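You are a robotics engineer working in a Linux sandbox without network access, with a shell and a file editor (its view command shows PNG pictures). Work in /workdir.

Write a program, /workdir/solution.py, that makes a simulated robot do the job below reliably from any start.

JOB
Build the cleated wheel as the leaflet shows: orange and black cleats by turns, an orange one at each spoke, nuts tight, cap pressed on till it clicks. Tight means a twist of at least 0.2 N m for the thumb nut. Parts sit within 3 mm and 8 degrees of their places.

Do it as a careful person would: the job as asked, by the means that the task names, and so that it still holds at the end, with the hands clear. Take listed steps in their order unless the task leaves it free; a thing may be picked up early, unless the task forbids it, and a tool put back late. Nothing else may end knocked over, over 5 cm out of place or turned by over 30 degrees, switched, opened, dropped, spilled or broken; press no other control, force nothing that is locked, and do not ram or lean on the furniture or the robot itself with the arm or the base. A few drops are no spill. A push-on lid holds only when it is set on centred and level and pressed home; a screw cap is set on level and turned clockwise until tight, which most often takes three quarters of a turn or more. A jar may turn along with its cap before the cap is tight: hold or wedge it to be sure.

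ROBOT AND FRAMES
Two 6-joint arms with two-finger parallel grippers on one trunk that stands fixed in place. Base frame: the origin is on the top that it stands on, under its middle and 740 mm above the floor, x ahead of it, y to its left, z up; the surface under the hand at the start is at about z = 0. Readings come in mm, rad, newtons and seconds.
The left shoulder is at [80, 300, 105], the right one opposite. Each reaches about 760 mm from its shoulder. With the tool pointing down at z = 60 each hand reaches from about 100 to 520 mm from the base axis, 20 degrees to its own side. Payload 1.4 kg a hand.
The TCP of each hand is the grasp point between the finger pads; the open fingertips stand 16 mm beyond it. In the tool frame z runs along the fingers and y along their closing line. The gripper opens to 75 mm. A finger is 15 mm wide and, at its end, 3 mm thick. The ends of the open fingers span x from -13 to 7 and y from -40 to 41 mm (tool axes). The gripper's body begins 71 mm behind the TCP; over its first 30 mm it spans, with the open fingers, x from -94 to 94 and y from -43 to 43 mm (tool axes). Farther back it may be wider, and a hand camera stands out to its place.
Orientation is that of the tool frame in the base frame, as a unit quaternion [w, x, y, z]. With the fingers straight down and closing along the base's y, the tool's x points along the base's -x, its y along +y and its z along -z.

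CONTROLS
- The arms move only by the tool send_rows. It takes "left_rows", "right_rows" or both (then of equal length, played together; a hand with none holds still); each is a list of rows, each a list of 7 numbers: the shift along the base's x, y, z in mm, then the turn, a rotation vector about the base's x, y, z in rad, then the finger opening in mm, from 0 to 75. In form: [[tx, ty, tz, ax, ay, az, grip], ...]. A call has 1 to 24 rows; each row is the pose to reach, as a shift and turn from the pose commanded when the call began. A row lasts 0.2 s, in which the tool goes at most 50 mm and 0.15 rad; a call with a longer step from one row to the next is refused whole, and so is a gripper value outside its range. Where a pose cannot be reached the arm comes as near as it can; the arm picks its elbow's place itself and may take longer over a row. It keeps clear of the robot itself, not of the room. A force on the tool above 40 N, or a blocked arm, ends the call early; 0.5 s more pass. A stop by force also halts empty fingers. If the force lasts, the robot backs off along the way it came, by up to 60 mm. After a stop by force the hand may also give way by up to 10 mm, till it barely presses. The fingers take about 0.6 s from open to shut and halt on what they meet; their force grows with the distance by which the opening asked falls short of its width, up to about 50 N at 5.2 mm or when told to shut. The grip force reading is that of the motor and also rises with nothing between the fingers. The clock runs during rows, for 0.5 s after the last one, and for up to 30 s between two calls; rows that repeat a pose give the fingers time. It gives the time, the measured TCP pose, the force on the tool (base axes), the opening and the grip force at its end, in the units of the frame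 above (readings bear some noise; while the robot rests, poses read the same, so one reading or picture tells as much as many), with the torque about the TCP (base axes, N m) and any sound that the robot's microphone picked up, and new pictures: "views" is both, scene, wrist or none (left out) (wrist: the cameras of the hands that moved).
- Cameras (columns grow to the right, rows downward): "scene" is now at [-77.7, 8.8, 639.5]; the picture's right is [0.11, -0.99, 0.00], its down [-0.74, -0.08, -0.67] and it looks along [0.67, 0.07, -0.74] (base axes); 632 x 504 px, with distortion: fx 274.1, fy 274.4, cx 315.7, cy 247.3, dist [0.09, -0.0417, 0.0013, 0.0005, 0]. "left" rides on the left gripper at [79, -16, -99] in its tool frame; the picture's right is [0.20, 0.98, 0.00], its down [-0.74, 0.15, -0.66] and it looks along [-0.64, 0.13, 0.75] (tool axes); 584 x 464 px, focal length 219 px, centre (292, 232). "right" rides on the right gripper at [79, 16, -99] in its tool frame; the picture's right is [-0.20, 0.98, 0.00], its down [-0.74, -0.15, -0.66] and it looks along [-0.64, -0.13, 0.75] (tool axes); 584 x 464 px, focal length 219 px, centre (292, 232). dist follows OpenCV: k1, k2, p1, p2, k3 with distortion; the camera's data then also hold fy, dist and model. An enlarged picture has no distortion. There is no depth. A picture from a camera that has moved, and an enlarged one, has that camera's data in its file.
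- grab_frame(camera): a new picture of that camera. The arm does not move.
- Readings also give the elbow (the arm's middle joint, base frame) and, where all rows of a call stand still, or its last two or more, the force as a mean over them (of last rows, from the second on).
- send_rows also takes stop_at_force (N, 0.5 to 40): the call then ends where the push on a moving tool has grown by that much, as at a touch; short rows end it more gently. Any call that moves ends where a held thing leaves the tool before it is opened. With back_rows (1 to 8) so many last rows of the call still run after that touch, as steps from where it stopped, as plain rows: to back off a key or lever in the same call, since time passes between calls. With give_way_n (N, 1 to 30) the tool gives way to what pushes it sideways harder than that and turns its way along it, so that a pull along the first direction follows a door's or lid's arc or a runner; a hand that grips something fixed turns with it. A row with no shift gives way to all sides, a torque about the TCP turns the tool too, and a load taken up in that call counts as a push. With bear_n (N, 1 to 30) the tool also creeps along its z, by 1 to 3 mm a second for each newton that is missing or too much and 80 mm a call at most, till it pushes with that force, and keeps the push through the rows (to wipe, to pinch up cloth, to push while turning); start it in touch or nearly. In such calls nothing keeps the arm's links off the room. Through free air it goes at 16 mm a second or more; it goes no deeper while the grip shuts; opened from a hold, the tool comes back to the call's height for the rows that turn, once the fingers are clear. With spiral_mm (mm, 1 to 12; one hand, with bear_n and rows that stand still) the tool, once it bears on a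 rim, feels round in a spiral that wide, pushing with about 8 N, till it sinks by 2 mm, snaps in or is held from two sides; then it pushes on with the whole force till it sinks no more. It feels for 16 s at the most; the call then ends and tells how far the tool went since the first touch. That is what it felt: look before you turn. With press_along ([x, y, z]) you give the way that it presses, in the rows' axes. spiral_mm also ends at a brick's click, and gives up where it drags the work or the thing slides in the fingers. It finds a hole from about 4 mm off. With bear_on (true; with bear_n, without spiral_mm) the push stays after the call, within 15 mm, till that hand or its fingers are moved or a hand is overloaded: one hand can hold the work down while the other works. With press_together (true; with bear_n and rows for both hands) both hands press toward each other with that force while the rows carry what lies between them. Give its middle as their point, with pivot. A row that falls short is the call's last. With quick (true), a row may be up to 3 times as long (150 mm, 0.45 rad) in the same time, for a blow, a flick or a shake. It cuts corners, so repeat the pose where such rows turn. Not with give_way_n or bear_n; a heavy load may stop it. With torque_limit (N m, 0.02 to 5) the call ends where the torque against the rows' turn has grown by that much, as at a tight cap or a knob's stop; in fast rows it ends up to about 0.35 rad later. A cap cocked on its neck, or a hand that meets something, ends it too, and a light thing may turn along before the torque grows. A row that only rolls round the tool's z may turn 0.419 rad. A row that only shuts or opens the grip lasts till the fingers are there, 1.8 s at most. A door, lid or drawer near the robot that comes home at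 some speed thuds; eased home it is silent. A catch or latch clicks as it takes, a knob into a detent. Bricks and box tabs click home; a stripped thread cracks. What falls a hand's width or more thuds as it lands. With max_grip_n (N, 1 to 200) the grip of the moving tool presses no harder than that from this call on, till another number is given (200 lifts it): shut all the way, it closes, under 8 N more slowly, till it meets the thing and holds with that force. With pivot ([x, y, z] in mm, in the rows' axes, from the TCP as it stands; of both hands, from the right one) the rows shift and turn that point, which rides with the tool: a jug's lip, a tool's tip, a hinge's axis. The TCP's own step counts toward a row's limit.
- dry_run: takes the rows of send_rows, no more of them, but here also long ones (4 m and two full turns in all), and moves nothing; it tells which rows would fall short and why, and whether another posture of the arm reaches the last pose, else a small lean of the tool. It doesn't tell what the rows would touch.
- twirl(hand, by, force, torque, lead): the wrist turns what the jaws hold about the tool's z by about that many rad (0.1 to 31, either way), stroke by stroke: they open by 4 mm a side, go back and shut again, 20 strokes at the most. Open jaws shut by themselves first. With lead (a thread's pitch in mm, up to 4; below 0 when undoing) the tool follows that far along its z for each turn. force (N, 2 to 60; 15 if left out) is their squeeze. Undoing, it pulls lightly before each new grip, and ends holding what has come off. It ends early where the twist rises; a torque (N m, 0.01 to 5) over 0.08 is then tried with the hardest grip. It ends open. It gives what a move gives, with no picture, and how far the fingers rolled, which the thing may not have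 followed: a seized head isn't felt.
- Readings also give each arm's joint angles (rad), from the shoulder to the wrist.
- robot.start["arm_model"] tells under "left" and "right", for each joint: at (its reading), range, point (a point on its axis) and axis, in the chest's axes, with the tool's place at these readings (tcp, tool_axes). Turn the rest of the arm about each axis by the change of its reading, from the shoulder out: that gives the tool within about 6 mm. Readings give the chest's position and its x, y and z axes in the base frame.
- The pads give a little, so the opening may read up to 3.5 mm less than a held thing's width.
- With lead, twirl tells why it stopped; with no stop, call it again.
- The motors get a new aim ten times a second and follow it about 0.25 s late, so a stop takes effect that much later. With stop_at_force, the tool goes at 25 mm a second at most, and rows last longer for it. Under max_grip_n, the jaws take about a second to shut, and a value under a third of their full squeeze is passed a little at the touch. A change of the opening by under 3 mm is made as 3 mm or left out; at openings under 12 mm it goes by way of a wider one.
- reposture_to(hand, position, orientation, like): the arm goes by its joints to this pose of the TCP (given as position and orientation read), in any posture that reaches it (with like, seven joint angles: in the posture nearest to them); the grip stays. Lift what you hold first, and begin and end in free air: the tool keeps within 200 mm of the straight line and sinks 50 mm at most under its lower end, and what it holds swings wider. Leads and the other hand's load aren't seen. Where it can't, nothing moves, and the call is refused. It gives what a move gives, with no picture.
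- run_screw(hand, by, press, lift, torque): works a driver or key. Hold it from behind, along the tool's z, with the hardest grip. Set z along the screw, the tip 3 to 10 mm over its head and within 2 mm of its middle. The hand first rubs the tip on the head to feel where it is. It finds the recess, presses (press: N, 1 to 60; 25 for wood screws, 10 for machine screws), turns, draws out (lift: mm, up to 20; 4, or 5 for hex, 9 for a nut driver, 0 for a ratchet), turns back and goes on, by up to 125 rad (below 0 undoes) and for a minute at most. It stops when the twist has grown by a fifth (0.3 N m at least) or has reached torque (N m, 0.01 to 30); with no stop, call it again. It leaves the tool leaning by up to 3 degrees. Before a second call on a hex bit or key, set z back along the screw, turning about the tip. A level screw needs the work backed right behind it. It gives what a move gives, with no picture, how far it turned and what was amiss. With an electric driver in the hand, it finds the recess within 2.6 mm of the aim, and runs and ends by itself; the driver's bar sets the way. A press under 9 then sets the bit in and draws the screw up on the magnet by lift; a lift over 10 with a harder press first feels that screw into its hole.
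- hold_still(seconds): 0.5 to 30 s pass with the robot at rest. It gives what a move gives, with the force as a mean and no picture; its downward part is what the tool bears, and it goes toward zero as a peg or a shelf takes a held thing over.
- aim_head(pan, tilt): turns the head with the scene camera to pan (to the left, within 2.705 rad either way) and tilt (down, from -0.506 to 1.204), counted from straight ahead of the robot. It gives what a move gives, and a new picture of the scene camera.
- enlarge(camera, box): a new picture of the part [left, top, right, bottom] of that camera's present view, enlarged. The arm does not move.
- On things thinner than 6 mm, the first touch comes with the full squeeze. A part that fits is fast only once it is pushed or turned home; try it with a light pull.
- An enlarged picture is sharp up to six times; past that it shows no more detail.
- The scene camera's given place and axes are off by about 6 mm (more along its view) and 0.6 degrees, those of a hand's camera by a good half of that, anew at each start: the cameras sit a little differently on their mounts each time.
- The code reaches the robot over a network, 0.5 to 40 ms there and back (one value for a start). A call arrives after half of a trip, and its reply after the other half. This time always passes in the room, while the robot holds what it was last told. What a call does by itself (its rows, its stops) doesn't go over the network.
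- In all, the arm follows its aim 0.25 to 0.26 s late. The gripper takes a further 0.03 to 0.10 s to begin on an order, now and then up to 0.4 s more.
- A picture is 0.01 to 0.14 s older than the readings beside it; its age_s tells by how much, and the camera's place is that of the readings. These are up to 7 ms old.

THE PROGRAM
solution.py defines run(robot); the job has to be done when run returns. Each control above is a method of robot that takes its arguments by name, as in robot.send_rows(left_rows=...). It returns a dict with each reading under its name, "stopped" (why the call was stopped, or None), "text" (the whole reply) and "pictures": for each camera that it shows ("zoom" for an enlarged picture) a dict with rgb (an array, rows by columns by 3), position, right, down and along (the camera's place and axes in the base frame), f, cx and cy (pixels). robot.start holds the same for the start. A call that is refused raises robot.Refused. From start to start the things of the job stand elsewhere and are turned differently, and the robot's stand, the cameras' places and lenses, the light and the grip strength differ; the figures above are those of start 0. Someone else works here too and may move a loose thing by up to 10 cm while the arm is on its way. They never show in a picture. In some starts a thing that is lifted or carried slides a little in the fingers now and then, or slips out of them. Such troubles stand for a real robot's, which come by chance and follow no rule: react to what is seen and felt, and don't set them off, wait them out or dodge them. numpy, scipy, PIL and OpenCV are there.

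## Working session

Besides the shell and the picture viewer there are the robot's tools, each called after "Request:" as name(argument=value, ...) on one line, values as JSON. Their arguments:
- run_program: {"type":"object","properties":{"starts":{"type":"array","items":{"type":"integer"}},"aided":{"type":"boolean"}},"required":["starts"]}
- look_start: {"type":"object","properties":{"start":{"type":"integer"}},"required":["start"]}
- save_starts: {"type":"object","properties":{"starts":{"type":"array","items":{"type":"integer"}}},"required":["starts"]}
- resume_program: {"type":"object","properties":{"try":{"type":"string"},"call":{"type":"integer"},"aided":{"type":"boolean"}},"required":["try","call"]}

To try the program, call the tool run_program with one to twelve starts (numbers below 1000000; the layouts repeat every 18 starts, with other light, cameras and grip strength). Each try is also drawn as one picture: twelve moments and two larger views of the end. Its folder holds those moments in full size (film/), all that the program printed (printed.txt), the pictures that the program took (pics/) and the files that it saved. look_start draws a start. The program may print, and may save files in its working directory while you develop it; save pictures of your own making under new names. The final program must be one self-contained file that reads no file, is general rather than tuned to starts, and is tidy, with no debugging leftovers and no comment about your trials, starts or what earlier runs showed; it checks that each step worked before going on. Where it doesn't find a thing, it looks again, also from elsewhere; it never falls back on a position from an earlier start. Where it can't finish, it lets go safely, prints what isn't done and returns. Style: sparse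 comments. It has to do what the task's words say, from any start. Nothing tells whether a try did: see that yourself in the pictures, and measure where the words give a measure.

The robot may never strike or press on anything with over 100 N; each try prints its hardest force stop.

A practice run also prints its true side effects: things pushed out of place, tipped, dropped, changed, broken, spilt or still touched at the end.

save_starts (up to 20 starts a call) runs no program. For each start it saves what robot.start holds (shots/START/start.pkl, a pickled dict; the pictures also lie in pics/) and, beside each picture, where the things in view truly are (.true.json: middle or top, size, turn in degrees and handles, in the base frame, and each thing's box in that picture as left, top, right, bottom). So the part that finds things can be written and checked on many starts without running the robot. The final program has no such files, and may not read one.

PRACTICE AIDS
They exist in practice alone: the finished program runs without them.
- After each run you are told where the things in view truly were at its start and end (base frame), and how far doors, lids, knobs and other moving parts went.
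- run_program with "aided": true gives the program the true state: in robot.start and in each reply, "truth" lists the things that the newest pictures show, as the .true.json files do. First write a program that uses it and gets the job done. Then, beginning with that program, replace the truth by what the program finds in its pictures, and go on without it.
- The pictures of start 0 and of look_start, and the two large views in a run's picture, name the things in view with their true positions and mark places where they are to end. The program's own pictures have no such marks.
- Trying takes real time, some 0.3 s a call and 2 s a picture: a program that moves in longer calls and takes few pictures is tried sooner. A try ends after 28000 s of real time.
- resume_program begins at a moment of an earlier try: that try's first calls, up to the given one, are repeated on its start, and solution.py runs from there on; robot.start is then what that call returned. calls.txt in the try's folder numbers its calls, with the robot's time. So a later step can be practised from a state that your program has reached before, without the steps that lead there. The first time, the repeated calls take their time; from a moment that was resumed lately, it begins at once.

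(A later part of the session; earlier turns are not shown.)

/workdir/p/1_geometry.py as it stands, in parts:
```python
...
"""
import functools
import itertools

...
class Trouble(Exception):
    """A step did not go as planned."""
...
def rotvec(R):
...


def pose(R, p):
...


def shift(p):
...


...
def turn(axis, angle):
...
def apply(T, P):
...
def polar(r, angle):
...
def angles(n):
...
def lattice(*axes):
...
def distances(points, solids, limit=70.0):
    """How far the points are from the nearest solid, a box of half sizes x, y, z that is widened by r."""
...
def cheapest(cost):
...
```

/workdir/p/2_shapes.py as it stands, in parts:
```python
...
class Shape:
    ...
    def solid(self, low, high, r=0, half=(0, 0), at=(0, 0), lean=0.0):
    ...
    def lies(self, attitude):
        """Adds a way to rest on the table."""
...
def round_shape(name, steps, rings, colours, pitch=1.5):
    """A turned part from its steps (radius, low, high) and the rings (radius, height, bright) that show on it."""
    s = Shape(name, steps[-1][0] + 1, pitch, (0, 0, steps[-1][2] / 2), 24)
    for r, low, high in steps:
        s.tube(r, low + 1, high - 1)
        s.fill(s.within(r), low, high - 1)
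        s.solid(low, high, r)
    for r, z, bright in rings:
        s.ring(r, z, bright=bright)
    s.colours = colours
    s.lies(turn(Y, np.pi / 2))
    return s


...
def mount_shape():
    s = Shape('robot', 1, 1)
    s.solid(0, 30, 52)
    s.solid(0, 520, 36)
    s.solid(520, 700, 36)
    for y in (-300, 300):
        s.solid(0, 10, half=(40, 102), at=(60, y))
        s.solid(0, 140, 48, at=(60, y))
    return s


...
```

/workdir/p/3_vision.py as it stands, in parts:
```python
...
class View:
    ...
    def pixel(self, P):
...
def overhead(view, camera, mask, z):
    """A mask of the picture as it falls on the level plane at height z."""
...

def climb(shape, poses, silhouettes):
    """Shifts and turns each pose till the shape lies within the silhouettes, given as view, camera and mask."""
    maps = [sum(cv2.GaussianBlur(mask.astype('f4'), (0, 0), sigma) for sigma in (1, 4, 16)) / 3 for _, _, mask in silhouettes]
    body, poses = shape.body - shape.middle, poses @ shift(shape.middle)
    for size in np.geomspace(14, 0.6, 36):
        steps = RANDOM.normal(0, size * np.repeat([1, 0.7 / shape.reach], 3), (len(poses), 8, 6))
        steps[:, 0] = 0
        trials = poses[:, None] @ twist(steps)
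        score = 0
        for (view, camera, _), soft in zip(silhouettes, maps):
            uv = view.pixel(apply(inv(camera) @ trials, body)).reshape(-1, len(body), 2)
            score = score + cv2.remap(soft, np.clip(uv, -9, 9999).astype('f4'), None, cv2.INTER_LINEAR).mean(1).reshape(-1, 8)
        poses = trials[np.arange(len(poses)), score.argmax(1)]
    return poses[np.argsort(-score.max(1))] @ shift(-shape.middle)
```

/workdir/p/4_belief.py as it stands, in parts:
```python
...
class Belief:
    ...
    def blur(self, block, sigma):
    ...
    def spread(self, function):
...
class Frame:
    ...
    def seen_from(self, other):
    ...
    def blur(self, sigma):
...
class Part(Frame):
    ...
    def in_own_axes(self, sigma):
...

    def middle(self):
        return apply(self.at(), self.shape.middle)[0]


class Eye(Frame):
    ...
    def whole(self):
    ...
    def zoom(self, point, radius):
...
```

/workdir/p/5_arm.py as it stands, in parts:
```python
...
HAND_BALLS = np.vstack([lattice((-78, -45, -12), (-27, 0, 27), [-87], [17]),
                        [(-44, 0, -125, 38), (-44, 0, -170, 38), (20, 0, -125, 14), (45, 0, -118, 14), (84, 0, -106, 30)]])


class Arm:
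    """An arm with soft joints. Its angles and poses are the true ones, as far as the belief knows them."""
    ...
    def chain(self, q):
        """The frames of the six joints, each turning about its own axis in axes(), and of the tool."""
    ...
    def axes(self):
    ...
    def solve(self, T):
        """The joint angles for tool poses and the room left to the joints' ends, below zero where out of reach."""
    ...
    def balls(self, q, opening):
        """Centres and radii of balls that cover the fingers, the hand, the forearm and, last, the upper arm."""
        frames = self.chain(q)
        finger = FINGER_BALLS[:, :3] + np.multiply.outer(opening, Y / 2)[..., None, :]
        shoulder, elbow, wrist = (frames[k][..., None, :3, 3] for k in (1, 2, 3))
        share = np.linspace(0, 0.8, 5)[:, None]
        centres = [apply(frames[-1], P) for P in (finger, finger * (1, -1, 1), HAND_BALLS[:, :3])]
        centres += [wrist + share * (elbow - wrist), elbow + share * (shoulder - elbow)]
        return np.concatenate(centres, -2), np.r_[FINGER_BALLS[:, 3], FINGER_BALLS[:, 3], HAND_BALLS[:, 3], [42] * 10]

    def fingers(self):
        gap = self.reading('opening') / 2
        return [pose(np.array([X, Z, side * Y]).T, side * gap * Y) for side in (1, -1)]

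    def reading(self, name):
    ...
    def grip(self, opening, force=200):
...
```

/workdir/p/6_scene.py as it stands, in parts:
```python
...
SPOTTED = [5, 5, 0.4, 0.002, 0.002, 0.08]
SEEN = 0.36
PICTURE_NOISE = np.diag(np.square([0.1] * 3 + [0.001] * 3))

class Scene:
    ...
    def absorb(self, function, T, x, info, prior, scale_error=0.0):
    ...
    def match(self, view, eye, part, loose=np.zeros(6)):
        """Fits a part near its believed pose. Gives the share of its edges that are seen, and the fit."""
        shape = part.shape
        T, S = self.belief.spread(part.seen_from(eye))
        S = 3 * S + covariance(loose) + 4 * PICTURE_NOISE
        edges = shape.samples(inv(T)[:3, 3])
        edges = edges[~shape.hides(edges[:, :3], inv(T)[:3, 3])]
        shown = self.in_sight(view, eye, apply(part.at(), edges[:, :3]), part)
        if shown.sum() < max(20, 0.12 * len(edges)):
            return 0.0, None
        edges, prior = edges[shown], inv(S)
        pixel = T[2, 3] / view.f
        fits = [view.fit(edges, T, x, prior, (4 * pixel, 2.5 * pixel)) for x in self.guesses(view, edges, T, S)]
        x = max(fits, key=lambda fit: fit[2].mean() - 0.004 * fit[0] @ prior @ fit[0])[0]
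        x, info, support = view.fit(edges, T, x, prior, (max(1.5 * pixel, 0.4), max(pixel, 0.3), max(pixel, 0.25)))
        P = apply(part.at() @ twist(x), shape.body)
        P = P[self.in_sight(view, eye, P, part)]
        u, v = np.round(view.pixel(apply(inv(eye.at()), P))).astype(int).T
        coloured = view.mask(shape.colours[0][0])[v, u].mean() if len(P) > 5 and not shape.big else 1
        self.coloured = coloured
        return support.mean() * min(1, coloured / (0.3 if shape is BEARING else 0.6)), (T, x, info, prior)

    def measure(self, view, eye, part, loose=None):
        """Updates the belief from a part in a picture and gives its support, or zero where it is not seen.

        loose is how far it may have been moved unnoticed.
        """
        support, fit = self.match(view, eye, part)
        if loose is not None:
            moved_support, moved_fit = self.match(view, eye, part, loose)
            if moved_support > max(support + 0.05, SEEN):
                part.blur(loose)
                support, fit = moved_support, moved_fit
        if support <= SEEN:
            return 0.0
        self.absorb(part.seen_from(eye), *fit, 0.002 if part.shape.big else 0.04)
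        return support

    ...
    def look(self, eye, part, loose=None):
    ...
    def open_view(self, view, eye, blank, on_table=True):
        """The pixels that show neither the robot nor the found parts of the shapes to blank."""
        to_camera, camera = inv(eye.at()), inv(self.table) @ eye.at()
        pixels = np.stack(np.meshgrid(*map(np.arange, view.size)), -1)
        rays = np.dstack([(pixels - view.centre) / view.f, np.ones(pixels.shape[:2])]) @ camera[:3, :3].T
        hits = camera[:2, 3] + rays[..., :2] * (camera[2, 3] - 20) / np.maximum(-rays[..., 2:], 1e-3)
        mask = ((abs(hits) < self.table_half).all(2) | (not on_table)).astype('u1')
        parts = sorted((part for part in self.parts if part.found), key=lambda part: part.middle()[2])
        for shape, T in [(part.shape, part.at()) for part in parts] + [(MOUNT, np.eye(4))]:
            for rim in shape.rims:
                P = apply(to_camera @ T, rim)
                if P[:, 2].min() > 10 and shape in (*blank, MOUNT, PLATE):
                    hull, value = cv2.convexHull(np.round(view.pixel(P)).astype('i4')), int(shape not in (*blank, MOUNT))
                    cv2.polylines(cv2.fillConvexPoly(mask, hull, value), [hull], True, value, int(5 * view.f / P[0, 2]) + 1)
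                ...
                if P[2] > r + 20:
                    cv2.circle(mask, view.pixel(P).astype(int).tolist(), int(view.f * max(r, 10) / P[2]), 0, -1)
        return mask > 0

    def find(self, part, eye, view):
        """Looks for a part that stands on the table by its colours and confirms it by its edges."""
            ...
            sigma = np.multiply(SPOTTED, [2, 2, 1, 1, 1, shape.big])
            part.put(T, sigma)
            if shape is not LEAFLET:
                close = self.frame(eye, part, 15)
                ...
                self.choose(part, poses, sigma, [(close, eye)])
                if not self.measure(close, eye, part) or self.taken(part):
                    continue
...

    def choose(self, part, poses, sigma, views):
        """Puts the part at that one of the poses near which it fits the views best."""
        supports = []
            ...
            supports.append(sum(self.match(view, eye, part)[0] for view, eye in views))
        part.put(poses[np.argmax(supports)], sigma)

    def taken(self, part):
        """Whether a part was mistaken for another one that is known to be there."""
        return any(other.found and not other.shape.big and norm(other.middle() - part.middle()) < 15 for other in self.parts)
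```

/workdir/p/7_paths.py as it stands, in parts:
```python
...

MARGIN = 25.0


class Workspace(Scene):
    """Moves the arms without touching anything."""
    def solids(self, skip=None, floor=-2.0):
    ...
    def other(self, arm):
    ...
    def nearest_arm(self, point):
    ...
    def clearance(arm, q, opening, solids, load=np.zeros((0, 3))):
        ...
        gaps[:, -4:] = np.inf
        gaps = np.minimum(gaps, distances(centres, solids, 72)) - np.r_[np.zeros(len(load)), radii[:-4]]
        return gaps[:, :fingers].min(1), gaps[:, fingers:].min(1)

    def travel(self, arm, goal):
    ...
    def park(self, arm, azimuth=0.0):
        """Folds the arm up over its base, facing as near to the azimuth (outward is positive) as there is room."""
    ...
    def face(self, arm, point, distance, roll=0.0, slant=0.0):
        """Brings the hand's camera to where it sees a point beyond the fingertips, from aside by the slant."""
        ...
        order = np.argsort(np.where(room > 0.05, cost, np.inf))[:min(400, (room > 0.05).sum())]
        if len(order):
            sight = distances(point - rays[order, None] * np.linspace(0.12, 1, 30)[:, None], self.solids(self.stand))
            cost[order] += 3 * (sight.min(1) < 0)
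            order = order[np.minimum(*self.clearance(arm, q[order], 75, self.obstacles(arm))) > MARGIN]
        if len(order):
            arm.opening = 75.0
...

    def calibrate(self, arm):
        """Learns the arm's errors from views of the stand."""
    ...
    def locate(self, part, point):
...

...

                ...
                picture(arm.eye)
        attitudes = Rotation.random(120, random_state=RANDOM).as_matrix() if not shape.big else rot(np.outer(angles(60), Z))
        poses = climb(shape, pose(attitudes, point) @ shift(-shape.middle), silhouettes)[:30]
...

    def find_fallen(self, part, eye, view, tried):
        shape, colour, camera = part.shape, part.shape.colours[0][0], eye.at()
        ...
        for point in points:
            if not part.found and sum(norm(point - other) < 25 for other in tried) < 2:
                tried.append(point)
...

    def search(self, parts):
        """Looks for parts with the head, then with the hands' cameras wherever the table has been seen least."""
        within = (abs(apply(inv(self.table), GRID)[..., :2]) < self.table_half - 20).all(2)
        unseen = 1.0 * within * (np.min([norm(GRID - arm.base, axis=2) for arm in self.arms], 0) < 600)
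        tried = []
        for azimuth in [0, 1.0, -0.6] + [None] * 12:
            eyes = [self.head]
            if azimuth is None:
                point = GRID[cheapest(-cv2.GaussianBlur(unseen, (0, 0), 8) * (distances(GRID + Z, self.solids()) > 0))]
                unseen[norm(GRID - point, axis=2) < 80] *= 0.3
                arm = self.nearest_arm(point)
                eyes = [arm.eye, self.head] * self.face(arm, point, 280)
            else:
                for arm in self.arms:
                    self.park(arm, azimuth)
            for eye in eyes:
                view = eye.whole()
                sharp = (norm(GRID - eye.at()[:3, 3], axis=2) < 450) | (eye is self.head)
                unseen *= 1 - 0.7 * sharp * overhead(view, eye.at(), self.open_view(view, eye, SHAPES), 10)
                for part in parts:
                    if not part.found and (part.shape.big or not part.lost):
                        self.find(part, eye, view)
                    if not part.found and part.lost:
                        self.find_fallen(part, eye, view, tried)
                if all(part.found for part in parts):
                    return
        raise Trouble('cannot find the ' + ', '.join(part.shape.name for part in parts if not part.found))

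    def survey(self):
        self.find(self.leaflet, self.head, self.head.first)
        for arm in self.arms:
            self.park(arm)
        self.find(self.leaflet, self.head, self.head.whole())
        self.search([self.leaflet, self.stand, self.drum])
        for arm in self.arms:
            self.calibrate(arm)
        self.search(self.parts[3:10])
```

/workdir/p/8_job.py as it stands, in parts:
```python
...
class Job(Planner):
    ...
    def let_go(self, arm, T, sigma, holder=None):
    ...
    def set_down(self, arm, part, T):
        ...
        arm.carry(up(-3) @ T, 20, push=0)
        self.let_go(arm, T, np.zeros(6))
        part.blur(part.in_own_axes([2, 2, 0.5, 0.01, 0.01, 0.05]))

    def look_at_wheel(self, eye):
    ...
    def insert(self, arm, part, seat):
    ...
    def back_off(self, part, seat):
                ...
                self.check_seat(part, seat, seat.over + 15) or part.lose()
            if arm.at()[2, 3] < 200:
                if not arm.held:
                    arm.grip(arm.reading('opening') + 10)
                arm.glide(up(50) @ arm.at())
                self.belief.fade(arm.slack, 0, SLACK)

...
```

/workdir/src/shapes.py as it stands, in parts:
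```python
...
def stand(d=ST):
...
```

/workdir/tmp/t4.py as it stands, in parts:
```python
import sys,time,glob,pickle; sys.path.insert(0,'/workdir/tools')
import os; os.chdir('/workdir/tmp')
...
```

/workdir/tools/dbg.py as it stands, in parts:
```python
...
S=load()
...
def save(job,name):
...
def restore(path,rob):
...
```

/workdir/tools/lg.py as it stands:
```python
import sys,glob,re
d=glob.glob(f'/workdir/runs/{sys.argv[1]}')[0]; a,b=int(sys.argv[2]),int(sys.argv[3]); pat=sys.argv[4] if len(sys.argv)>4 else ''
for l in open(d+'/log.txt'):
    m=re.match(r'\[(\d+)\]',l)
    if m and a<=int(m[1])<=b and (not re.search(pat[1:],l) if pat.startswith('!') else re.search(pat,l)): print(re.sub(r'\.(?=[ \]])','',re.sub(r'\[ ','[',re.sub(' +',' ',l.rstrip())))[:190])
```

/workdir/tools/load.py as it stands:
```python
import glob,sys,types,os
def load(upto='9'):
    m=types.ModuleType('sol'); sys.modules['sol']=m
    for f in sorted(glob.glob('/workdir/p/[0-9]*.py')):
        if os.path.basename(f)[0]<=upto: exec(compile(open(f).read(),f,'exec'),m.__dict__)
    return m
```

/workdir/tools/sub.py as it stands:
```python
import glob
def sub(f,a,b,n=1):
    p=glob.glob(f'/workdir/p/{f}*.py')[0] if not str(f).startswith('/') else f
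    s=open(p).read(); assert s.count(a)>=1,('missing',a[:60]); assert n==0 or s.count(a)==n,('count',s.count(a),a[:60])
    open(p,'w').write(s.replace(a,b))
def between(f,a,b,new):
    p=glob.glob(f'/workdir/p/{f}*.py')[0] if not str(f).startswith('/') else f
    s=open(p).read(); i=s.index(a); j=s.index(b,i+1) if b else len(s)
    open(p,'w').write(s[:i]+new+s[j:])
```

View /workdir/tmp/a.png

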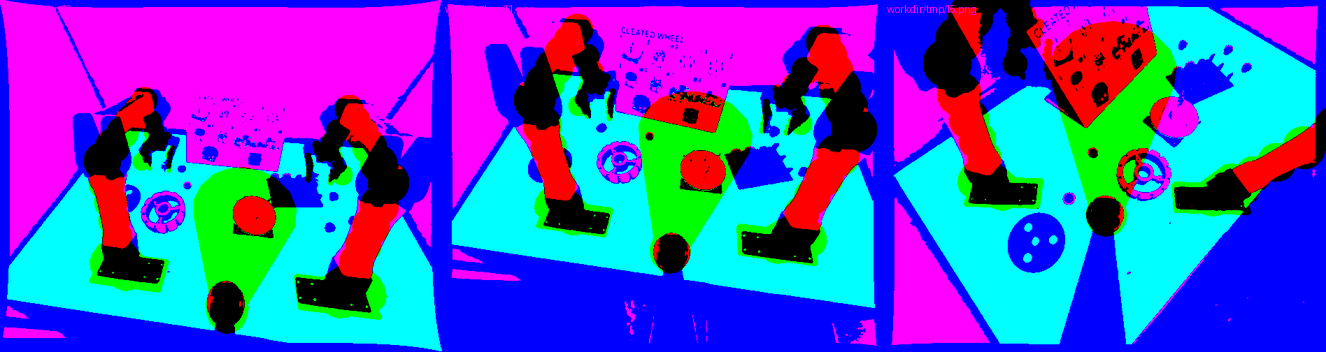

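```bash
cd /workdir && cat > tmp/p2.py <<'E'
import sys; sys.path.insert(0,'/workdir/tools')
from sub import *
sub(2,"""    s.solid(0, 520, 36)
    s.solid(520, 700, 36)
""","""    s.solid(0, 500, half=(28, 28), lean=-0.38)
""")
sub(2,"""    s.lies(turn(Y, np.pi / 2))
""","""    s.lies(turn(Y, np.pi / 2))
    s.lies(turn(Y, np.pi))
""")
sub(5,"""(84, 0, -106, 30)]])
""","""(84, 0, -106, 30)]])
FOREARM_BALLS = np.vstack([lattice((245, 196, 147, 98), [0], [55], [42]), [(45, 0, 40, 52), (0, 0, 0, 52)]])
UPPER_ARM_BALLS = lattice([0], [0], (211, 158, 106, 53), [42])
""")
between(5,"        shoulder, elbow, wrist = (frames[k]","    def fingers","""        centres = [apply(frames[-1], P) for P in (finger, finger * (1, -1, 1), HAND_BALLS[:, :3])]
        centres += [apply(frames[2], FOREARM_BALLS[:, :3]), apply(frames[1], UPPER_ARM_BALLS[:, :3])]
        return np.concatenate(centres, -2), np.vstack([FINGER_BALLS, FINGER_BALLS, HAND_BALLS, FOREARM_BALLS, UPPER_ARM_BALLS])[:, 3]

""")
between(3,"def climb(",None,'''def climb(shape, poses, silhouettes, freedom):
    """Shifts and turns each pose till the shape lies within the silhouettes, given as view, camera and mask."""
    maps = [sum(cv2.GaussianBlur(mask.astype('f4'), (0, 0), sigma) for sigma in (1, 4, 16)) / 3 for _, _, mask in silhouettes]
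    body, poses = shape.body - shape.middle, poses.reshape(-1, 4, 4) @ shift(shape.middle)
    for size in np.geomspace(14, 0.6, 36):
        steps = RANDOM.normal(0, size * np.repeat([1, 0.7 / shape.reach], 3) * freedom, (len(poses), 8, 6))
        steps[:, 0] = 0
        trials = pose(rot(steps[..., 3:]) @ poses[:, None, :3, :3], poses[:, None, :3, 3] + steps[..., :3])
        score = 0
        for (view, camera, _), soft in zip(silhouettes, maps):
            uv = view.pixel(apply(inv(camera) @ trials, body)).reshape(-1, len(body), 2)
            score = score + cv2.remap(soft, np.clip(uv, -9, 9999).astype('f4'), None, cv2.INTER_LINEAR).mean(1).reshape(-1, 8)
        poses = trials[np.arange(len(poses)), score.argmax(1)]
    return poses[np.argsort(-score.max(1))] @ shift(-shape.middle)
''')
sub(6,"SEEN = 0.36\n","ANYWHERE = [100, 100, 0, 0, 0, 0]\nSEEN = 0.36\n")
sub(6,"""    def measure(self, view, eye, part, loose=None):""","""    def measure(self, view, eye, part, loose=None, guessed=np.zeros(6)):""")
sub(6,"""        loose is how far it may have been moved unnoticed.
""","""        loose is how far it may have been moved unnoticed, guessed how little its pose owes to other pictures.
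""")
sub(6,"""                part.blur(loose)
""","""                part.blur(2 * loose)
""")
sub(6,"""            return 0.0
        self.absorb(""","""            return 0.0
        part.blur(guessed)
        self.absorb(""")
sub(6,"""        mask = ((abs(hits) < self.table_half).all(2) | (not on_table)).astype('u1')
""","""        near = (norm(hits - camera[:2, 3], axis=2) < 350) | (eye is self.head)
        mask = (near & (abs(hits) < self.table_half - 25).all(2) | (not on_table)).astype('u1')
""")
sub(6,"int(view.f * max(r, 10) / P[2])","int(view.f * (r + 7) * norm(P) / P[2] ** 2)")
sub(6,"if not self.measure(close, eye, part) or","if not self.measure(close, eye, part, guessed=ANYWHERE) or")
sub(6,'''fits the views best."""''','''fits the views best, and gives that support."""''')
sub(6,"""        part.put(poses[np.argmax(supports)], sigma)
""","""        part.lay(poses[np.argmax(supports)], sigma)
        return max(supports)
""")
sub(6,"""            part.put(T, sigma)
            supports""","""            part.lay(T, sigma)
            supports""")
between(6,"        return any(other.found and not other.shape.big",None,"""        for other in self.parts:
            if other.found and not other.shape.big and norm(other.middle() - part.middle()) < 60:
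                doubt = self.belief.spread(other.seen_from(part))[1].diagonal()[:3].sum() ** 0.5
                if norm(other.middle() - part.middle()) < 12 + 3 * doubt:
                    return True
        return False
""")
sub(4,"""    def middle(self):""","""    def lay(self, T, sigma):
        \"\"\"Like put, with the deviations in the base's axes.\"\"\"
        self.put(T, np.zeros(6))
        self.blur(self.in_own_axes(sigma))

    def middle(self):""")
sub(7,"""        if len(order):
            arm.opening = 75.0
            self.travel(arm, q[order[cost[order].argmin()]])
        return len(order) > 0
""","""        for goal in q[order[np.argsort(cost[order])[:30:10]]]:
            with contextlib.suppress(Trouble):
                arm.opening = 75.0
                self.travel(arm, goal)
                return True
        return False
""")
sub(1,"import functools\n","import contextlib\nimport functools\n")
between(7,"        attitudes = Rotation.random(","    def find_fallen","""        attitudes = Rotation.random(100, random_state=RANDOM).as_matrix() if not shape.big else rot(np.outer(angles(60), Z))
        propped = climb(shape, pose(attitudes, point) @ shift(-shape.middle), silhouettes, 1)
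        propped = [T for T in propped if self.supported(part, T)][:24]
        resting = shift(point * (1, 1, 0)) @ turn(Z, angles(16))
        resting = np.vstack([climb(shape, resting @ rest, silhouettes, [1, 1, 0, 0, 0, 1])[:8] for rest in shape.rests])
        middle = apply((propped or resting)[0], shape.middle)[0]
        views = [(arm.eye.zoom(middle, shape.reach + 25), arm.eye), (silhouettes[0][0], self.head)]
        flat = self.choose(part, resting, RESTING, views), part.at()
        if not propped or self.choose(part, propped, PROPPED, views) < flat[0] + 0.08:
            part.lay(flat[1], RESTING)
        if self.measure(*views[0], part) and not self.taken(part) and self.face(arm, part.middle(), 150 + shape.reach):
            part.found = self.look(arm.eye, part) > 0.4 and self.supported(part, part.at())

    def supported(self, part, T):
        return abs(distances(apply(T, part.shape.body), self.solids(part, 0)).min()) < 7

""")
sub(7,"MARGIN = 25.0\n","MARGIN = 25.0\nRESTING = [2.5, 2.5, 0.7, 0.04, 0.04, 0.08]\nPROPPED = [2.5, 2.5, 2.5, 0.08, 0.08, 0.08]\n")
sub(7,"""            if not part.found and sum(""","""            if not part.found and point[2] < 140 and sum(""")
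between(7,"    def search(self",None,'''    def search(self, parts):
        """Looks for parts with the head, then with the hands' cameras wherever the table has been seen least."""
        within = (abs(apply(inv(self.table), GRID)[..., :2]) < self.table_half - 40).all(2)
        likely = np.exp(-norm(GRID - (parts[0] if parts[0].lost else self.stand).middle(), axis=2) / 400)
        unseen = likely * within * (np.min([norm(GRID - arm.base, axis=2) for arm in self.arms], 0) < 550)
        unseen[distances(GRID + Z, self.solids(floor=-100)) < 5] = 0
        tried = []
        for azimuth in [0, 1.0] + [None] * 16:
            if all(part.found for part in parts):
                return
            eyes = [self.head]
            if azimuth is None:
                point = GRID[cheapest(-cv2.GaussianBlur(unseen, (0, 0), 8) * (unseen > 0))]
                unseen[norm(GRID - point, axis=2) < 80] *= 0.3
                arm = self.nearest_arm(point)
                eyes = [arm.eye, self.head] * self.face(arm, point, 280)
            else:
                for arm in self.arms:
                    self.park(arm, azimuth)
            for eye in eyes:
                view = eye.whole()
                unseen *= 1 - 0.7 * overhead(view, eye.at(), self.open_view(view, eye, SHAPES), 10)
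                for part in parts:
                    if not part.found and (part.shape.big or not part.lost):
                        self.find(part, eye, view)
                    if not part.found and part.lost:
                        self.find_fallen(part, eye, view, tried)
        if not all(part.found for part in parts):
            raise Trouble('cannot find the ' + ', '.join(part.shape.name for part in parts if not part.found))

    def survey(self):
        for part in (self.leaflet, *self.nuts):
            self.find(part, self.head, self.head.first)
        self.leaflet.found, first = False, self.leaflet.at()
        for arm in self.arms:
            self.park(arm)
        self.find(self.leaflet, self.head, self.head.whole())
        self.search([self.leaflet, self.stand, self.drum])
        for arm in self.arms:
            self.calibrate(arm)
        self.search(self.parts[3:10])
''')
sub(7,"""        self.leaflet.found, first = False, self.leaflet.at()
""","")
sub(8,"""            if arm.at()[2, 3] < 200:
                if not arm.held:
                    arm.grip(arm.reading('opening') + 10)
""","""            if distances(arm.at()[:3, 3], self.solids()) < 65:
                if not arm.held:
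                    arm.grip(arm.reading('opening') + 10)
""")
sub(8,"""        self.let_go(arm, T, np.zeros(6))
        part.blur(part.in_own_axes([2, 2, 0.5, 0.01, 0.01, 0.05]))
""","""        self.let_go(arm, T, np.zeros(6))
        part.lay(T, RESTING)
""")
E
python3 tmp/p2.py && python3 tmp/t3.py $(seq 0 17) | tr '\n' ';' && python3 tmp/t4.py >/dev/null
```

```text
0 True [536.  24.] 0.0;1 True [492.  80.] -10.0;2 True [440. -72.] 10.0;3 True [520. -48.] 0.0;4 True [496. 144.] -5.0;5 True [464. -52.] 55.0;6 True [488. 140.] -5.0;7 True [512. -32.] 5.0;8 True [488.  56.] 5.0;9 True [ 396. -264.] 0.0;10 True [424. -84.] -10.0;11 True [424. -44.] 45.0;12 True [500.  40.] 5.0;13 True [ 388. -348.] 5.0;14 True [496. 140.] -10.0;15 True [476. 116.] -5.0;16 True [472. 124.] -10.0;17 True [480. -24.] -5.0;
```

View /workdir/tmp/a.png

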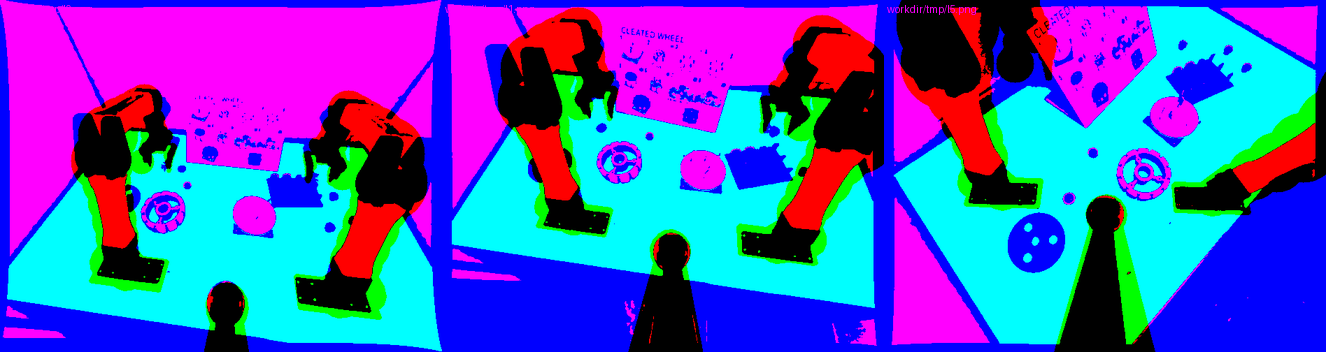

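Request:
run_program(starts=[5,9])

```text
start 5: the program ran to its end; ended at 460 s after 539 calls; force stops 0; side effects: none; picture: runs/036_start5/film.png
truly, at the start (base frame, mm): wheel drum middle [120.0, -107.0, 23.0], turned -15.0 degrees; tall cleat middle [413.0, -284.0, 27.0], turned -62.0 degrees; low cleat middle [460.0, -372.0, 27.0], turned -62.0 degrees; tall cleat middle [436.0, -328.0, 27.0], turned -62.0 degrees; low cleat middle [484.0, -416.0, 27.0], turned -62.0 degrees; tall cleat middle [457.0, -260.0, 27.0], turned -62.0 degrees; low cleat middle [504.0, -348.0, 27.0], turned -62.0 degrees; tall cleat middle [480.0, -304.0, 27.0], turned -62.0 degrees; low cleat middle [528.0, -392.0, 27.0], turned -62.0 degrees; tall cleat middle [501.0, -237.0, 27.0], turned -62.0 degrees; low cleat middle [548.0, -325.0, 27.0], turned -62.0 degrees; tall cleat middle [524.0, -281.0, 27.0], turned -62.0 degrees; low cleat middle [572.0, -369.0, 27.0], turned -62.0 degrees; clamp plate middle [-72.0, 185.0, 8.0], turned -53.0 degrees; flanged bearing middle [45.0, 103.0, 11.0], turned -65.0 degrees; thumb nut middle [546.0, -497.0, 13.0], turned -46.0 degrees
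truly, at the end (base frame, mm): wheel drum middle [318.0, -213.0, 58.0], turned -45.0 degrees; tall cleat middle [297.0, -137.0, 58.0], turned 106.0 degrees; low cleat middle [265.0, -160.0, 58.0], turned 135.0 degrees; tall cleat middle [339.0, -288.0, 58.0], turned -75.0 degrees; low cleat middle [337.0, -139.0, 58.0], turned 75.0 degrees; tall cleat middle [373.0, -157.0, 58.0], turned 44.0 degrees; low cleat middle [390.0, -193.0, 58.0], turned 12.0 degrees; tall cleat middle [394.0, -232.0, 58.0], turned -15.0 degrees; low cleat middle [371.0, -265.0, 58.0], turned -46.0 degrees; tall cleat middle [263.0, -268.0, 58.0], turned -135.0 degrees; low cleat middle [246.0, -232.0, 58.0], turned -165.0 degrees; tall cleat middle [242.0, -193.0, 58.0], turned 165.0 degrees; low cleat middle [299.0, -285.0, 58.0], turned -106.0 degrees; clamp plate middle [-72.0, 185.0, 8.0], turned -53.0 degrees; flanged bearing middle [45.0, 103.0, 11.0], turned -65.0 degrees; thumb nut middle [546.0, -497.0, 13.0], turned -46.0 degrees
50)
    ~~~~~~~~~~~~~^^^^^^^^^^^^^^^^^^^^^^^^^^^^^^^^^^^^^^^^^^^^^^^^
  File "/workdir/p/8_job.py", line 122, in approach
    self.travel(arm, arm.reach(up(height) @ T))
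    ~~~~~~~~~~~^^^^^^^^^^^^^^^^^^^^^^^^^^^^^^^^
  File "/workdir/p/7_paths.py", line 79, in travel
    arm.follow([*best[3], goal])
    ~~~~~~~~~~^^^^^^^^^^^^^^^^^^
  File "/workdir/tools/dbg.py", line 28, in g
    r=f(s,*a,**k)
  File "/workdir/p/5_arm.py", line 156, in follow
    self.send(self.chain(q - self.belief.x[self.offsets][:6] + self.droop(q[-1], push or 0) + FRICTION * way)[-1], quick=rate > 0.6)
    ~~~~~~~~~^^^^^^^^^^^^^^^^^^^^^^^^^^^^^^^^^^^^^^^^^^^^^^^^^^^^^^^^^^^^^^^^^^^^^^^^^^^^^^^^^^^^^^^^^^^^^^^^^^^^^^^^^^^^^^^^^^^^^^^
  File "/workdir/p/5_arm.py", line 120, in send
    raise Trouble(f"the {self.name} arm stopped: {reply['stopped'] or 'out of reach'}")
sol.Trouble: the right arm stopped: out of reach

start 9: the program ran to its end; ended at 29 s after 17 calls; force stops 0; side effects: none; picture: runs/036_start9/film.png
truly, at the start (base frame, mm): wheel drum middle [182.0, -127.0, 23.0], turned -108.0 degrees; tall cleat middle [147.0, -453.0, 27.0], turned -81.0 degrees; low cleat middle [162.0, -552.0, 27.0], turned -81.0 degrees; tall cleat middle [154.0, -503.0, 27.0], turned -81.0 degrees; low cleat middle [170.0, -601.0, 27.0], turned -81.0 degrees; tall cleat middle [196.0, -446.0, 27.0], turned -81.0 degrees; low cleat middle [211.0, -544.0, 27.0], turned -81.0 degrees; tall cleat middle [204.0, -495.0, 27.0], turned -81.0 degrees; low cleat middle [219.0, -594.0, 27.0], turned -81.0 degrees; tall cleat middle [245.0, -438.0, 27.0], turned -81.0 degrees; low cleat middle [261.0, -537.0, 27.0], turned -81.0 degrees; tall cleat middle [253.0, -487.0, 27.0], turned -81.0 degrees; low cleat middle [268.0, -586.0, 27.0], turned -81.0 degrees; clamp plate middle [217.0, 96.0, 8.0], turned -145.0 degrees; flanged bearing middle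 [426.0, 27.0, 11.0], turned -102.0 degrees; thumb nut middle [90.0, -549.0, 13.0], turned -91.0 degrees
truly, at the end (base frame, mm): wheel drum middle [182.0, -127.0, 23.0], turned -108.0 degrees; low cleat middle [162.0, -552.0, 27.0], turned -81.0 degrees; low cleat middle [170.0, -601.0, 27.0], turned -81.0 degrees; low cleat middle [211.0, -544.0, 27.0], turned -81.0 degrees; low cleat middle [219.0, -594.0, 27.0], turned -81.0 degrees; low cleat middle [261.0, -537.0, 27.0], turned -81.0 degrees; low cleat middle [268.0, -586.0, 27.0], turned -81.0 degrees; clamp plate middle [217.0, 96.0, 8.0], turned -145.0 degrees; flanged bearing middle [426.0, 27.0, 11.0], turned -102.0 degrees; thumb nut middle [376.0, -546.0, 13.0], turned -62.0 degrees; thumb nut middle [320.0, -688.0, 13.0], turned -81.0 degrees; hub cap middle [374.0, 9.0, 8.0], turned -82.0 degrees; cleat holder middle [207.0, -520.0, 7.0], turned -81.0 degrees
Traceback (most recent call last):
  File "/workdir/tools/dbg.py", line 75, in run
    try: f(Rob(robot))
         ~^^^^^^^^^^^^
  File "solution.py", line 7, in main
    job=S.Job(r); job.build()
                  ~~~~~~~~~^^
  File "/workdir/p/8_job.py", line 381, in build
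    self.survey()
    ~~~~~~~~~~~^^
  File "/workdir/p/7_paths.py", line 204, in survey
    self.search(self.parts[3:10])
    ~~~~~~~~~~~^^^^^^^^^^^^^^^^^^
  File "/workdir/p/7_paths.py", line 193, in search
    raise Trouble('cannot find the ' + ', '.join(part.shape.name for part in parts if not part.found))
sol.Trouble: cannot find the thumb nut
```

```bash
cd /workdir && python3 tools/lg.py 036_start9 0 20 '!match' | head -40; python3 tools/lg.py 036_start5 0 999 'TROUBLE|CHECKP|LOCATE|SETDOWN|REFUSED|send_rows|reposture|RIM|TWISTS|PLAN' | sed 's/CHECKPOINT.*/CK/' | head -36|  tr '\n' ';' 
```

```text
[0] fingers#1 left 0.84 [0.05 -3.02 -1.46 1.33 0.8 1.53]
[0] fingers#2 right 0.89 [-3.18 2.84 3.32 -1.23 -0.82 -0.22]
[0] find leaflet scene True [396 -264 0 0 0]
[1] find thumb nut scene True [368.3 -537.4 -0 0 0 ]
[2] find thumb nut scene True [85.5 -545.6 -0 5 0 ]
[2] find thumb nut scene False [0 0 0 0 0]
[3] move left 1 [278 300 294] err [-0.3 0.9 -1.6] [-1 3 2 4 2 -5] F [0.1 -0.2 0.9]
[4] move right 1 [278 -300 294] err [-0.6 2.3 0.1] [2 -11 10 -9 -11 -0] F [0.3 -0.3 -1.2]
[5] find leaflet scene True [392 -264 0 0 0]
[7] find stand scene True [223.5 -325.3 -0 -89.7 0 ]
[8] find drum scene True [178.2 -126.4 -0.1 12.4 0 ]
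[9] move right 1 [268 -364 294] err [0.8 -1.5 -1.1] [0 9 -4 3 10 9] F [-1.2 1.3 -1.1]
[10] move right 1 [278 -300 294] err [0.6 0.7 -0.3] [-1 -1 3 -4 -8 -9] F [0.5 -0.2 0.4]
[12] find cleat holder scene True [205.1 -519 0 -81.1 0 ]
[13] find clamp plate scene True [213.6 98.2 -0.1 95.4 0 ]
[14] find bearing scene True [422.8 28.6 0 5 0 ]
[15] find cap scene True [370.5 10.7 0 0 0 ]
[15] find thumb nut scene False [0 0 0 0 0]
[16] move right 1 [178 -484 294] err [-2 0.1 -0.8] [3 3 -2 8 17 11] F [0.7 -0.4 -0.5]
[17] find thumb nut scene False [0 0 0 0 0]
[17] Traceback (most recent call last):
[17] cpu 17
[18] CK;[18] PLAN drum 1.52 right 16 10.0;[52] CK;[52] PLAN orange cleat 1.45 right 9 0.0;[87] CK;[87] PLAN orange cleat 1.44 right 3 10.0;[122] CK;[122] PLAN orange cleat 1.43 right 3 10.0;[174] CK;[174] PLAN orange cleat 1.36 right 9 0.0;[205] CK;[205] PLAN orange cleat 1.3 right 2 0.0;[236] CK;[236] PLAN orange cleat 1.28 right 2 0.0;[296] CK;[296] PLAN black cleat 2.3 right 18 20.0;[328] CK;[328] PLAN black cleat 1.91 right 9 0.0;[371] CK;[371] PLAN black cleat 1.68 right 3 10.0;[411] CK;[411] PLAN black cleat 1.48 right 3 10.0;[442] CK;[442] PLAN black cleat 1.47 right 3 10.0;[474] CK;[474] PLAN black cleat 1.38 right 2 0.0;[517] CK;[517] PLAN clamp plate 2.03 right 50 20.0;[518] send_rows ['right hand out of reach, approached as far as the arm can: row 12 (row 12: the arm would meet the other arm; short by 24.0 mm and 0.017 rad)'] None;[519] TROUBLE the right arm stopped: out of reach;[519] PLAN clamp plate 2.03 right 50 20.0;[520] send_rows ['right hand out of reach, approached as far as the arm can: row 1 (row 1: the arm would meet the other arm; short by 10.0 mm and 0.017 rad)'] None;[521] TROUBLE the right arm stopped: out of reach;[521] PLAN clamp plate 2.03 right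 50 20.0;[522] send_rows ['right hand out of reach, approached as far as the arm can: row 1 (row 1: the arm would meet the other arm; short by 15.0 mm and 0.017 rad)'] None;[523] TROUBLE the right arm stopped: out of reach;
```

```bash
cd /workdir && python3 tools/lg.py 036_start5 0 18 'move'; python3 tools/lg.py 036_start5 516 521 'move|REF'; cat > tmp/t5.py <<'E'
import sys,time,glob; sys.path.insert(0,'/workdir/tools')
import os; os.chdir('/workdir/tmp')
import dbg; from dbg import S,np
job=dbg.restore('/workdir/runs/036_start5/ck/18.pkl',None)
S.Arm.follow=lambda s,w,*a,**k:print('follow',np.round(w,2))
f=S.Workspace.clearance
def c(*a):
    r=f(*a); print(len(r[0]),r[0].max(),r[1].max()); return r
job.clearance=c
print(job.face(job.arms[1],job.stand.middle(),250))
E
python3 tmp/t5.py; ls runs/036_start5/film
```

```text
[4] move left 1 [278 300 294] err [0.1 0.6 0.8] [4 -6 4 -7 10 5] F [0 0.5 0 ]
[5] move right 1 [278 -300 294] err [-3.8 2 -0.9] [-0 -14 12 2 -12 2] F [0.8 0 0.9]
[10] move right 1 [268 -364 294] err [1.8 -2.6 0.2] [-4 9 -6 -2 5 -3] F [0.1 0.8 -0.1]
[11] move left 1 [268 364 294] err [0.3 0.8 -0.8] [-5 4 -1 1 -4 -7] F [0.4 -0.5 0.2]
[12] move right 1 [278 -300 294] err [-2 1.5 -0.3] [-1 -5 3 4 -9 4] F [0.6 -1.3 0.9]
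[13] move left 1 [278 300 294] err [-1.3 -0.7 0 ] [4 -5 3 1 3 5] F [0.2 0.4 1.1]
25 59.0 20.0
25 59.0 20.0
49 59.0 20.0
49 59.0 20.0
73 59.0 20.0
49 59.0 20.0
49 59.0 20.0
73 59.0 20.0
49 59.0 20.0
49 59.0 20.0
73 59.0 20.0
49 59.0 20.0
49 59.0 20.0
73 59.0 20.0
49 59.0 20.0
49 59.0 20.0
73 59.0 20.0
49 59.0 20.0
49 59.0 20.0
73 59.0 20.0
49 59.0 20.0
49 59.0 20.0
73 59.0 20.0
49 59.0 20.0
49 59.0 20.0
73 59.0 20.0
73 59.0 20.0
73 59.0 20.0
73 59.0 20.0
73 59.0 20.0
73 59.0 20.0
73 59.0 20.0
follow [[-0.3  -0.35  1.45  1.45  1.57  0.  ]]
377 59.0 20.0
False
00_0s.png
01_19s.png
02_38s.png
03_65s.png
04_89s.png
05_116s.png
06_157s.png
07_198s.png
08_245s.png
09_303s.png
10_377s.png
11_460s.png
```

View /workdir/runs/036_start5/film.png

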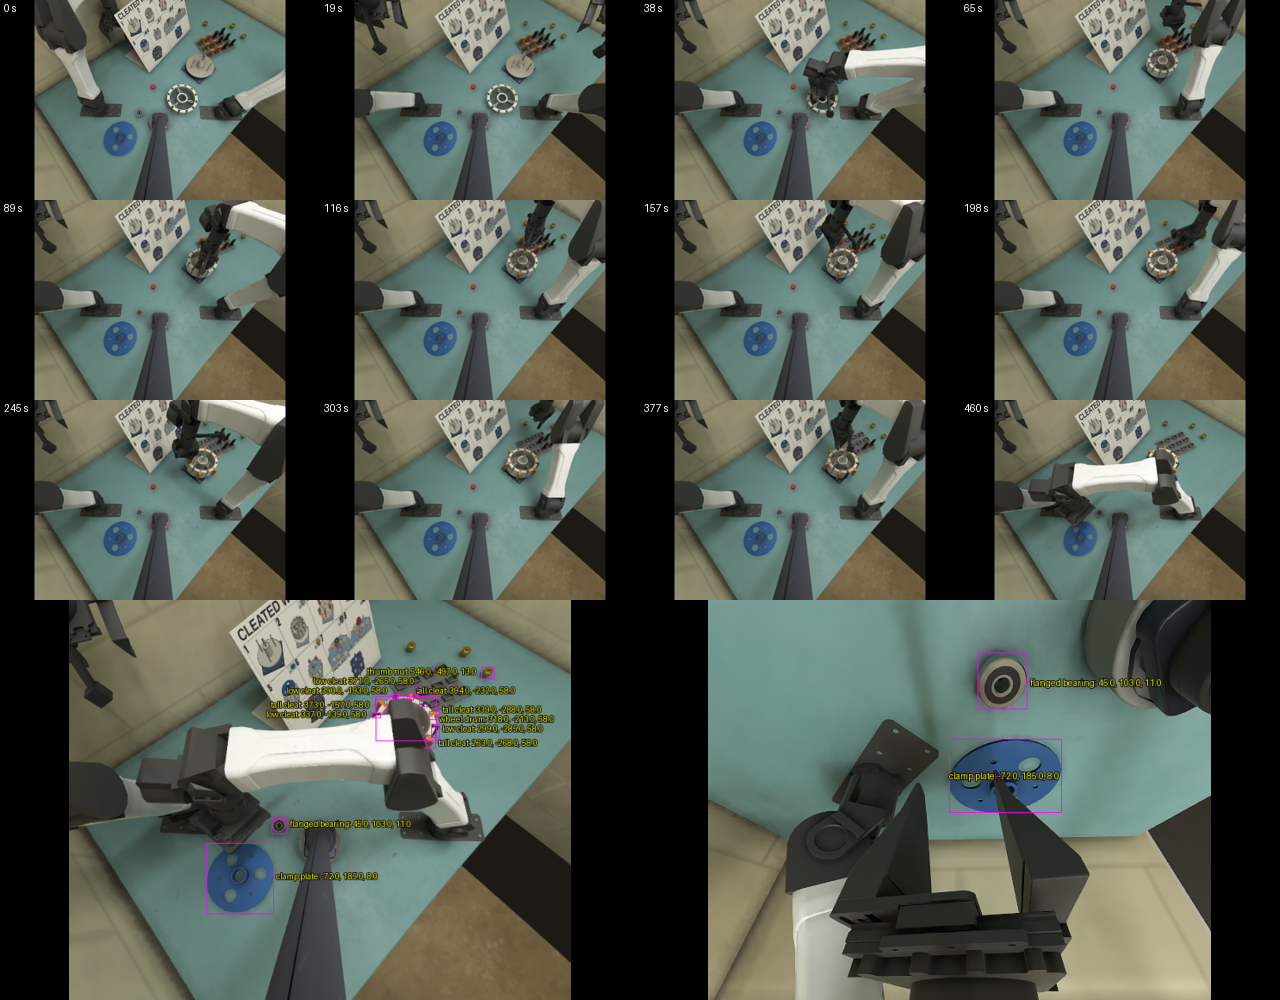

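```bash
cd /workdir && python3 - <<'E'
import sys; sys.path.insert(0,'/workdir/tools')
from sub import *
sub(7,"distances(centres, solids, 72)","distances(centres, solids, 85)")
E
cat > solution.py <<'E'
import sys; sys.path.insert(0,'/workdir/tools')
def run(robot):
    import dbg,pickle
    from dbg import S,log,np,K,cv2
    @dbg.guard
    def main(r):
        job=S.Job(r); job.find(job.leaflet,job.head,job.head.first)
        for a in job.arms: job.park(a,0.3)
        out=[]; G=S.RANDOM
        for n in range(700):
            a=job.arms[n%2]; o=job.other(a)
            while 1:
                kind=n//2%3
                c=[a.base,o.base,np.zeros(3)][kind]
                p=np.r_[c[:2]+S.polar(G.uniform(40,230),G.uniform(0,6.28)),G.uniform(15,200)]
                T=S.shift(p)@S.turn(np.r_[S.polar(1,G.uniform(0,6.28)),0],G.uniform(0,.9))@S.turn(S.Z,G.uniform(0,6.28))@S.turn(S.Y,np.pi)
                q,room=a.solve(T)
                if room>.05: break
            q0=a.solve(a.aim)[0]
            qs=q0+np.outer(np.linspace(0,1,25)[1:]**.75,q-q0); Ts=a.chain(qs)[-1]
            rows=np.c_[(Ts-a.aim)[:,:3,3],S.rotvec(Ts[:,:3,:3]@a.aim[:3,:3].T),np.full(24,50)]
            try: t=robot.dry_run(**{a.name+'_rows':rows.tolist()})['text']
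            except robot.Refused as e: t='REF '+str(e)
            out.append((n%2,kind,qs,t))
        pickle.dump(out,open('dry.pkl','wb')); dbg.save(job,'')
    main(robot)
E
```

```text
(no output)
```

Request:
run_program(starts=[0])

```text
start 0: the program ran to its end; ended at 31 s after 702 calls; force stops 0; side effects: none; picture: runs/037_start0/film.png
truly, at the start (base frame, mm): wheel drum middle [252.0, 250.0, 23.0], turned -95.0 degrees; tall cleat middle [355.0, -171.0, 27.0], turned -82.0 degrees; low cleat middle [368.0, -270.0, 27.0], turned -82.0 degrees; tall cleat middle [361.0, -220.0, 27.0], turned -82.0 degrees; low cleat middle [374.0, -319.0, 27.0], turned -82.0 degrees; tall cleat middle [404.0, -164.0, 27.0], turned -82.0 degrees; low cleat middle [417.0, -263.0, 27.0], turned -82.0 degrees; tall cleat middle [411.0, -213.0, 27.0], turned -82.0 degrees; low cleat middle [424.0, -313.0, 27.0], turned -82.0 degrees; tall cleat middle [454.0, -157.0, 27.0], turned -82.0 degrees; low cleat middle [467.0, -256.0, 27.0], turned -82.0 degrees; tall cleat middle [460.0, -207.0, 27.0], turned -82.0 degrees; low cleat middle [474.0, -306.0, 27.0], turned -82.0 degrees; clamp plate middle [292.0, 446.0, 8.0], turned -114.0 degrees; flanged bearing middle [470.0, 240.0, 11.0], turned -83.0 degrees; thumb nut middle [261.0, -339.0, 13.0], turned -65.0 degrees
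truly, at the end (base frame, mm): wheel drum middle [252.0, 250.0, 23.0], turned -95.0 degrees; tall cleat middle [355.0, -171.0, 27.0], turned -82.0 degrees; low cleat middle [368.0, -270.0, 27.0], turned -82.0 degrees; tall cleat middle [361.0, -220.0, 27.0], turned -82.0 degrees; low cleat middle [374.0, -319.0, 27.0], turned -82.0 degrees; tall cleat middle [404.0, -164.0, 27.0], turned -82.0 degrees; low cleat middle [417.0, -263.0, 27.0], turned -82.0 degrees; tall cleat middle [411.0, -213.0, 27.0], turned -82.0 degrees; low cleat middle [424.0, -313.0, 27.0], turned -82.0 degrees; tall cleat middle [454.0, -157.0, 27.0], turned -82.0 degrees; low cleat middle [467.0, -256.0, 27.0], turned -82.0 degrees; tall cleat middle [460.0, -207.0, 27.0], turned -82.0 degrees; low cleat middle [474.0, -306.0, 27.0], turned -82.0 degrees; clamp plate middle [292.0, 446.0, 8.0], turned -114.0 degrees; flanged bearing middle [470.0, 240.0, 11.0], turned -83.0 degrees; thumb nut middle [261.0, -339.0, 13.0], turned -65.0 degrees
```

```bash
cd /workdir && python3 - <<'E'
import pickle,re,collections,glob
out=pickle.load(open(glob.glob('runs/037*/dry.pkl')[0],'rb'))
C=collections.Counter()
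for a,k,qs,t in out:
    m=re.search(r'row \d+: (.*?)[;)]',t); C[k,m[1] if m else t[:40]]+=1
print(C); print([t for *_,t in out if 'meet' in t][0][:600])
E
```

```text
Counter({(0, 'every row is in reach'): 130, (2, "the arm would meet the robot's body"): 125, (1, 'every row is in reach'): 100, (0, "the arm would meet the robot's body"): 91, (2, 'every row is in reach'): 74, (1, 'the arm would meet the other arm'): 70, (1, "the arm would meet the robot's body"): 37, (1, 'joint 4 at its end (1 is at the shoulder'): 22, (2, 'joint 4 at its end (1 is at the shoulder'): 13, (2, 'joint 6 at its end (1 is at the shoulder'): 9, (2, 'the arm would meet the other arm'): 7, (0, 'joint 6 at its end (1 is at the shoulder'): 6, (0, 'joint 4 at its end (1 is at the shoulder'): 6, (2, 'joint 4, 6 at its end (1 is at the shoulder'): 4, (1, 'joint 6 at its end (1 is at the shoulder'): 3, (1, "the arm can't take that pose from this posture"): 2, (0, 'joint 4, 6 at its end (1 is at the shoulder'): 1})
right hand would fall short: row 22, 23, 24 (row 22: the arm would meet the robot's body; short by 4.0 mm and 0.017 rad; no clear posture reaches the last pose from here; it does with the tool turned by [0.035, -0.227, -0.14] rad about the base axes)
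```

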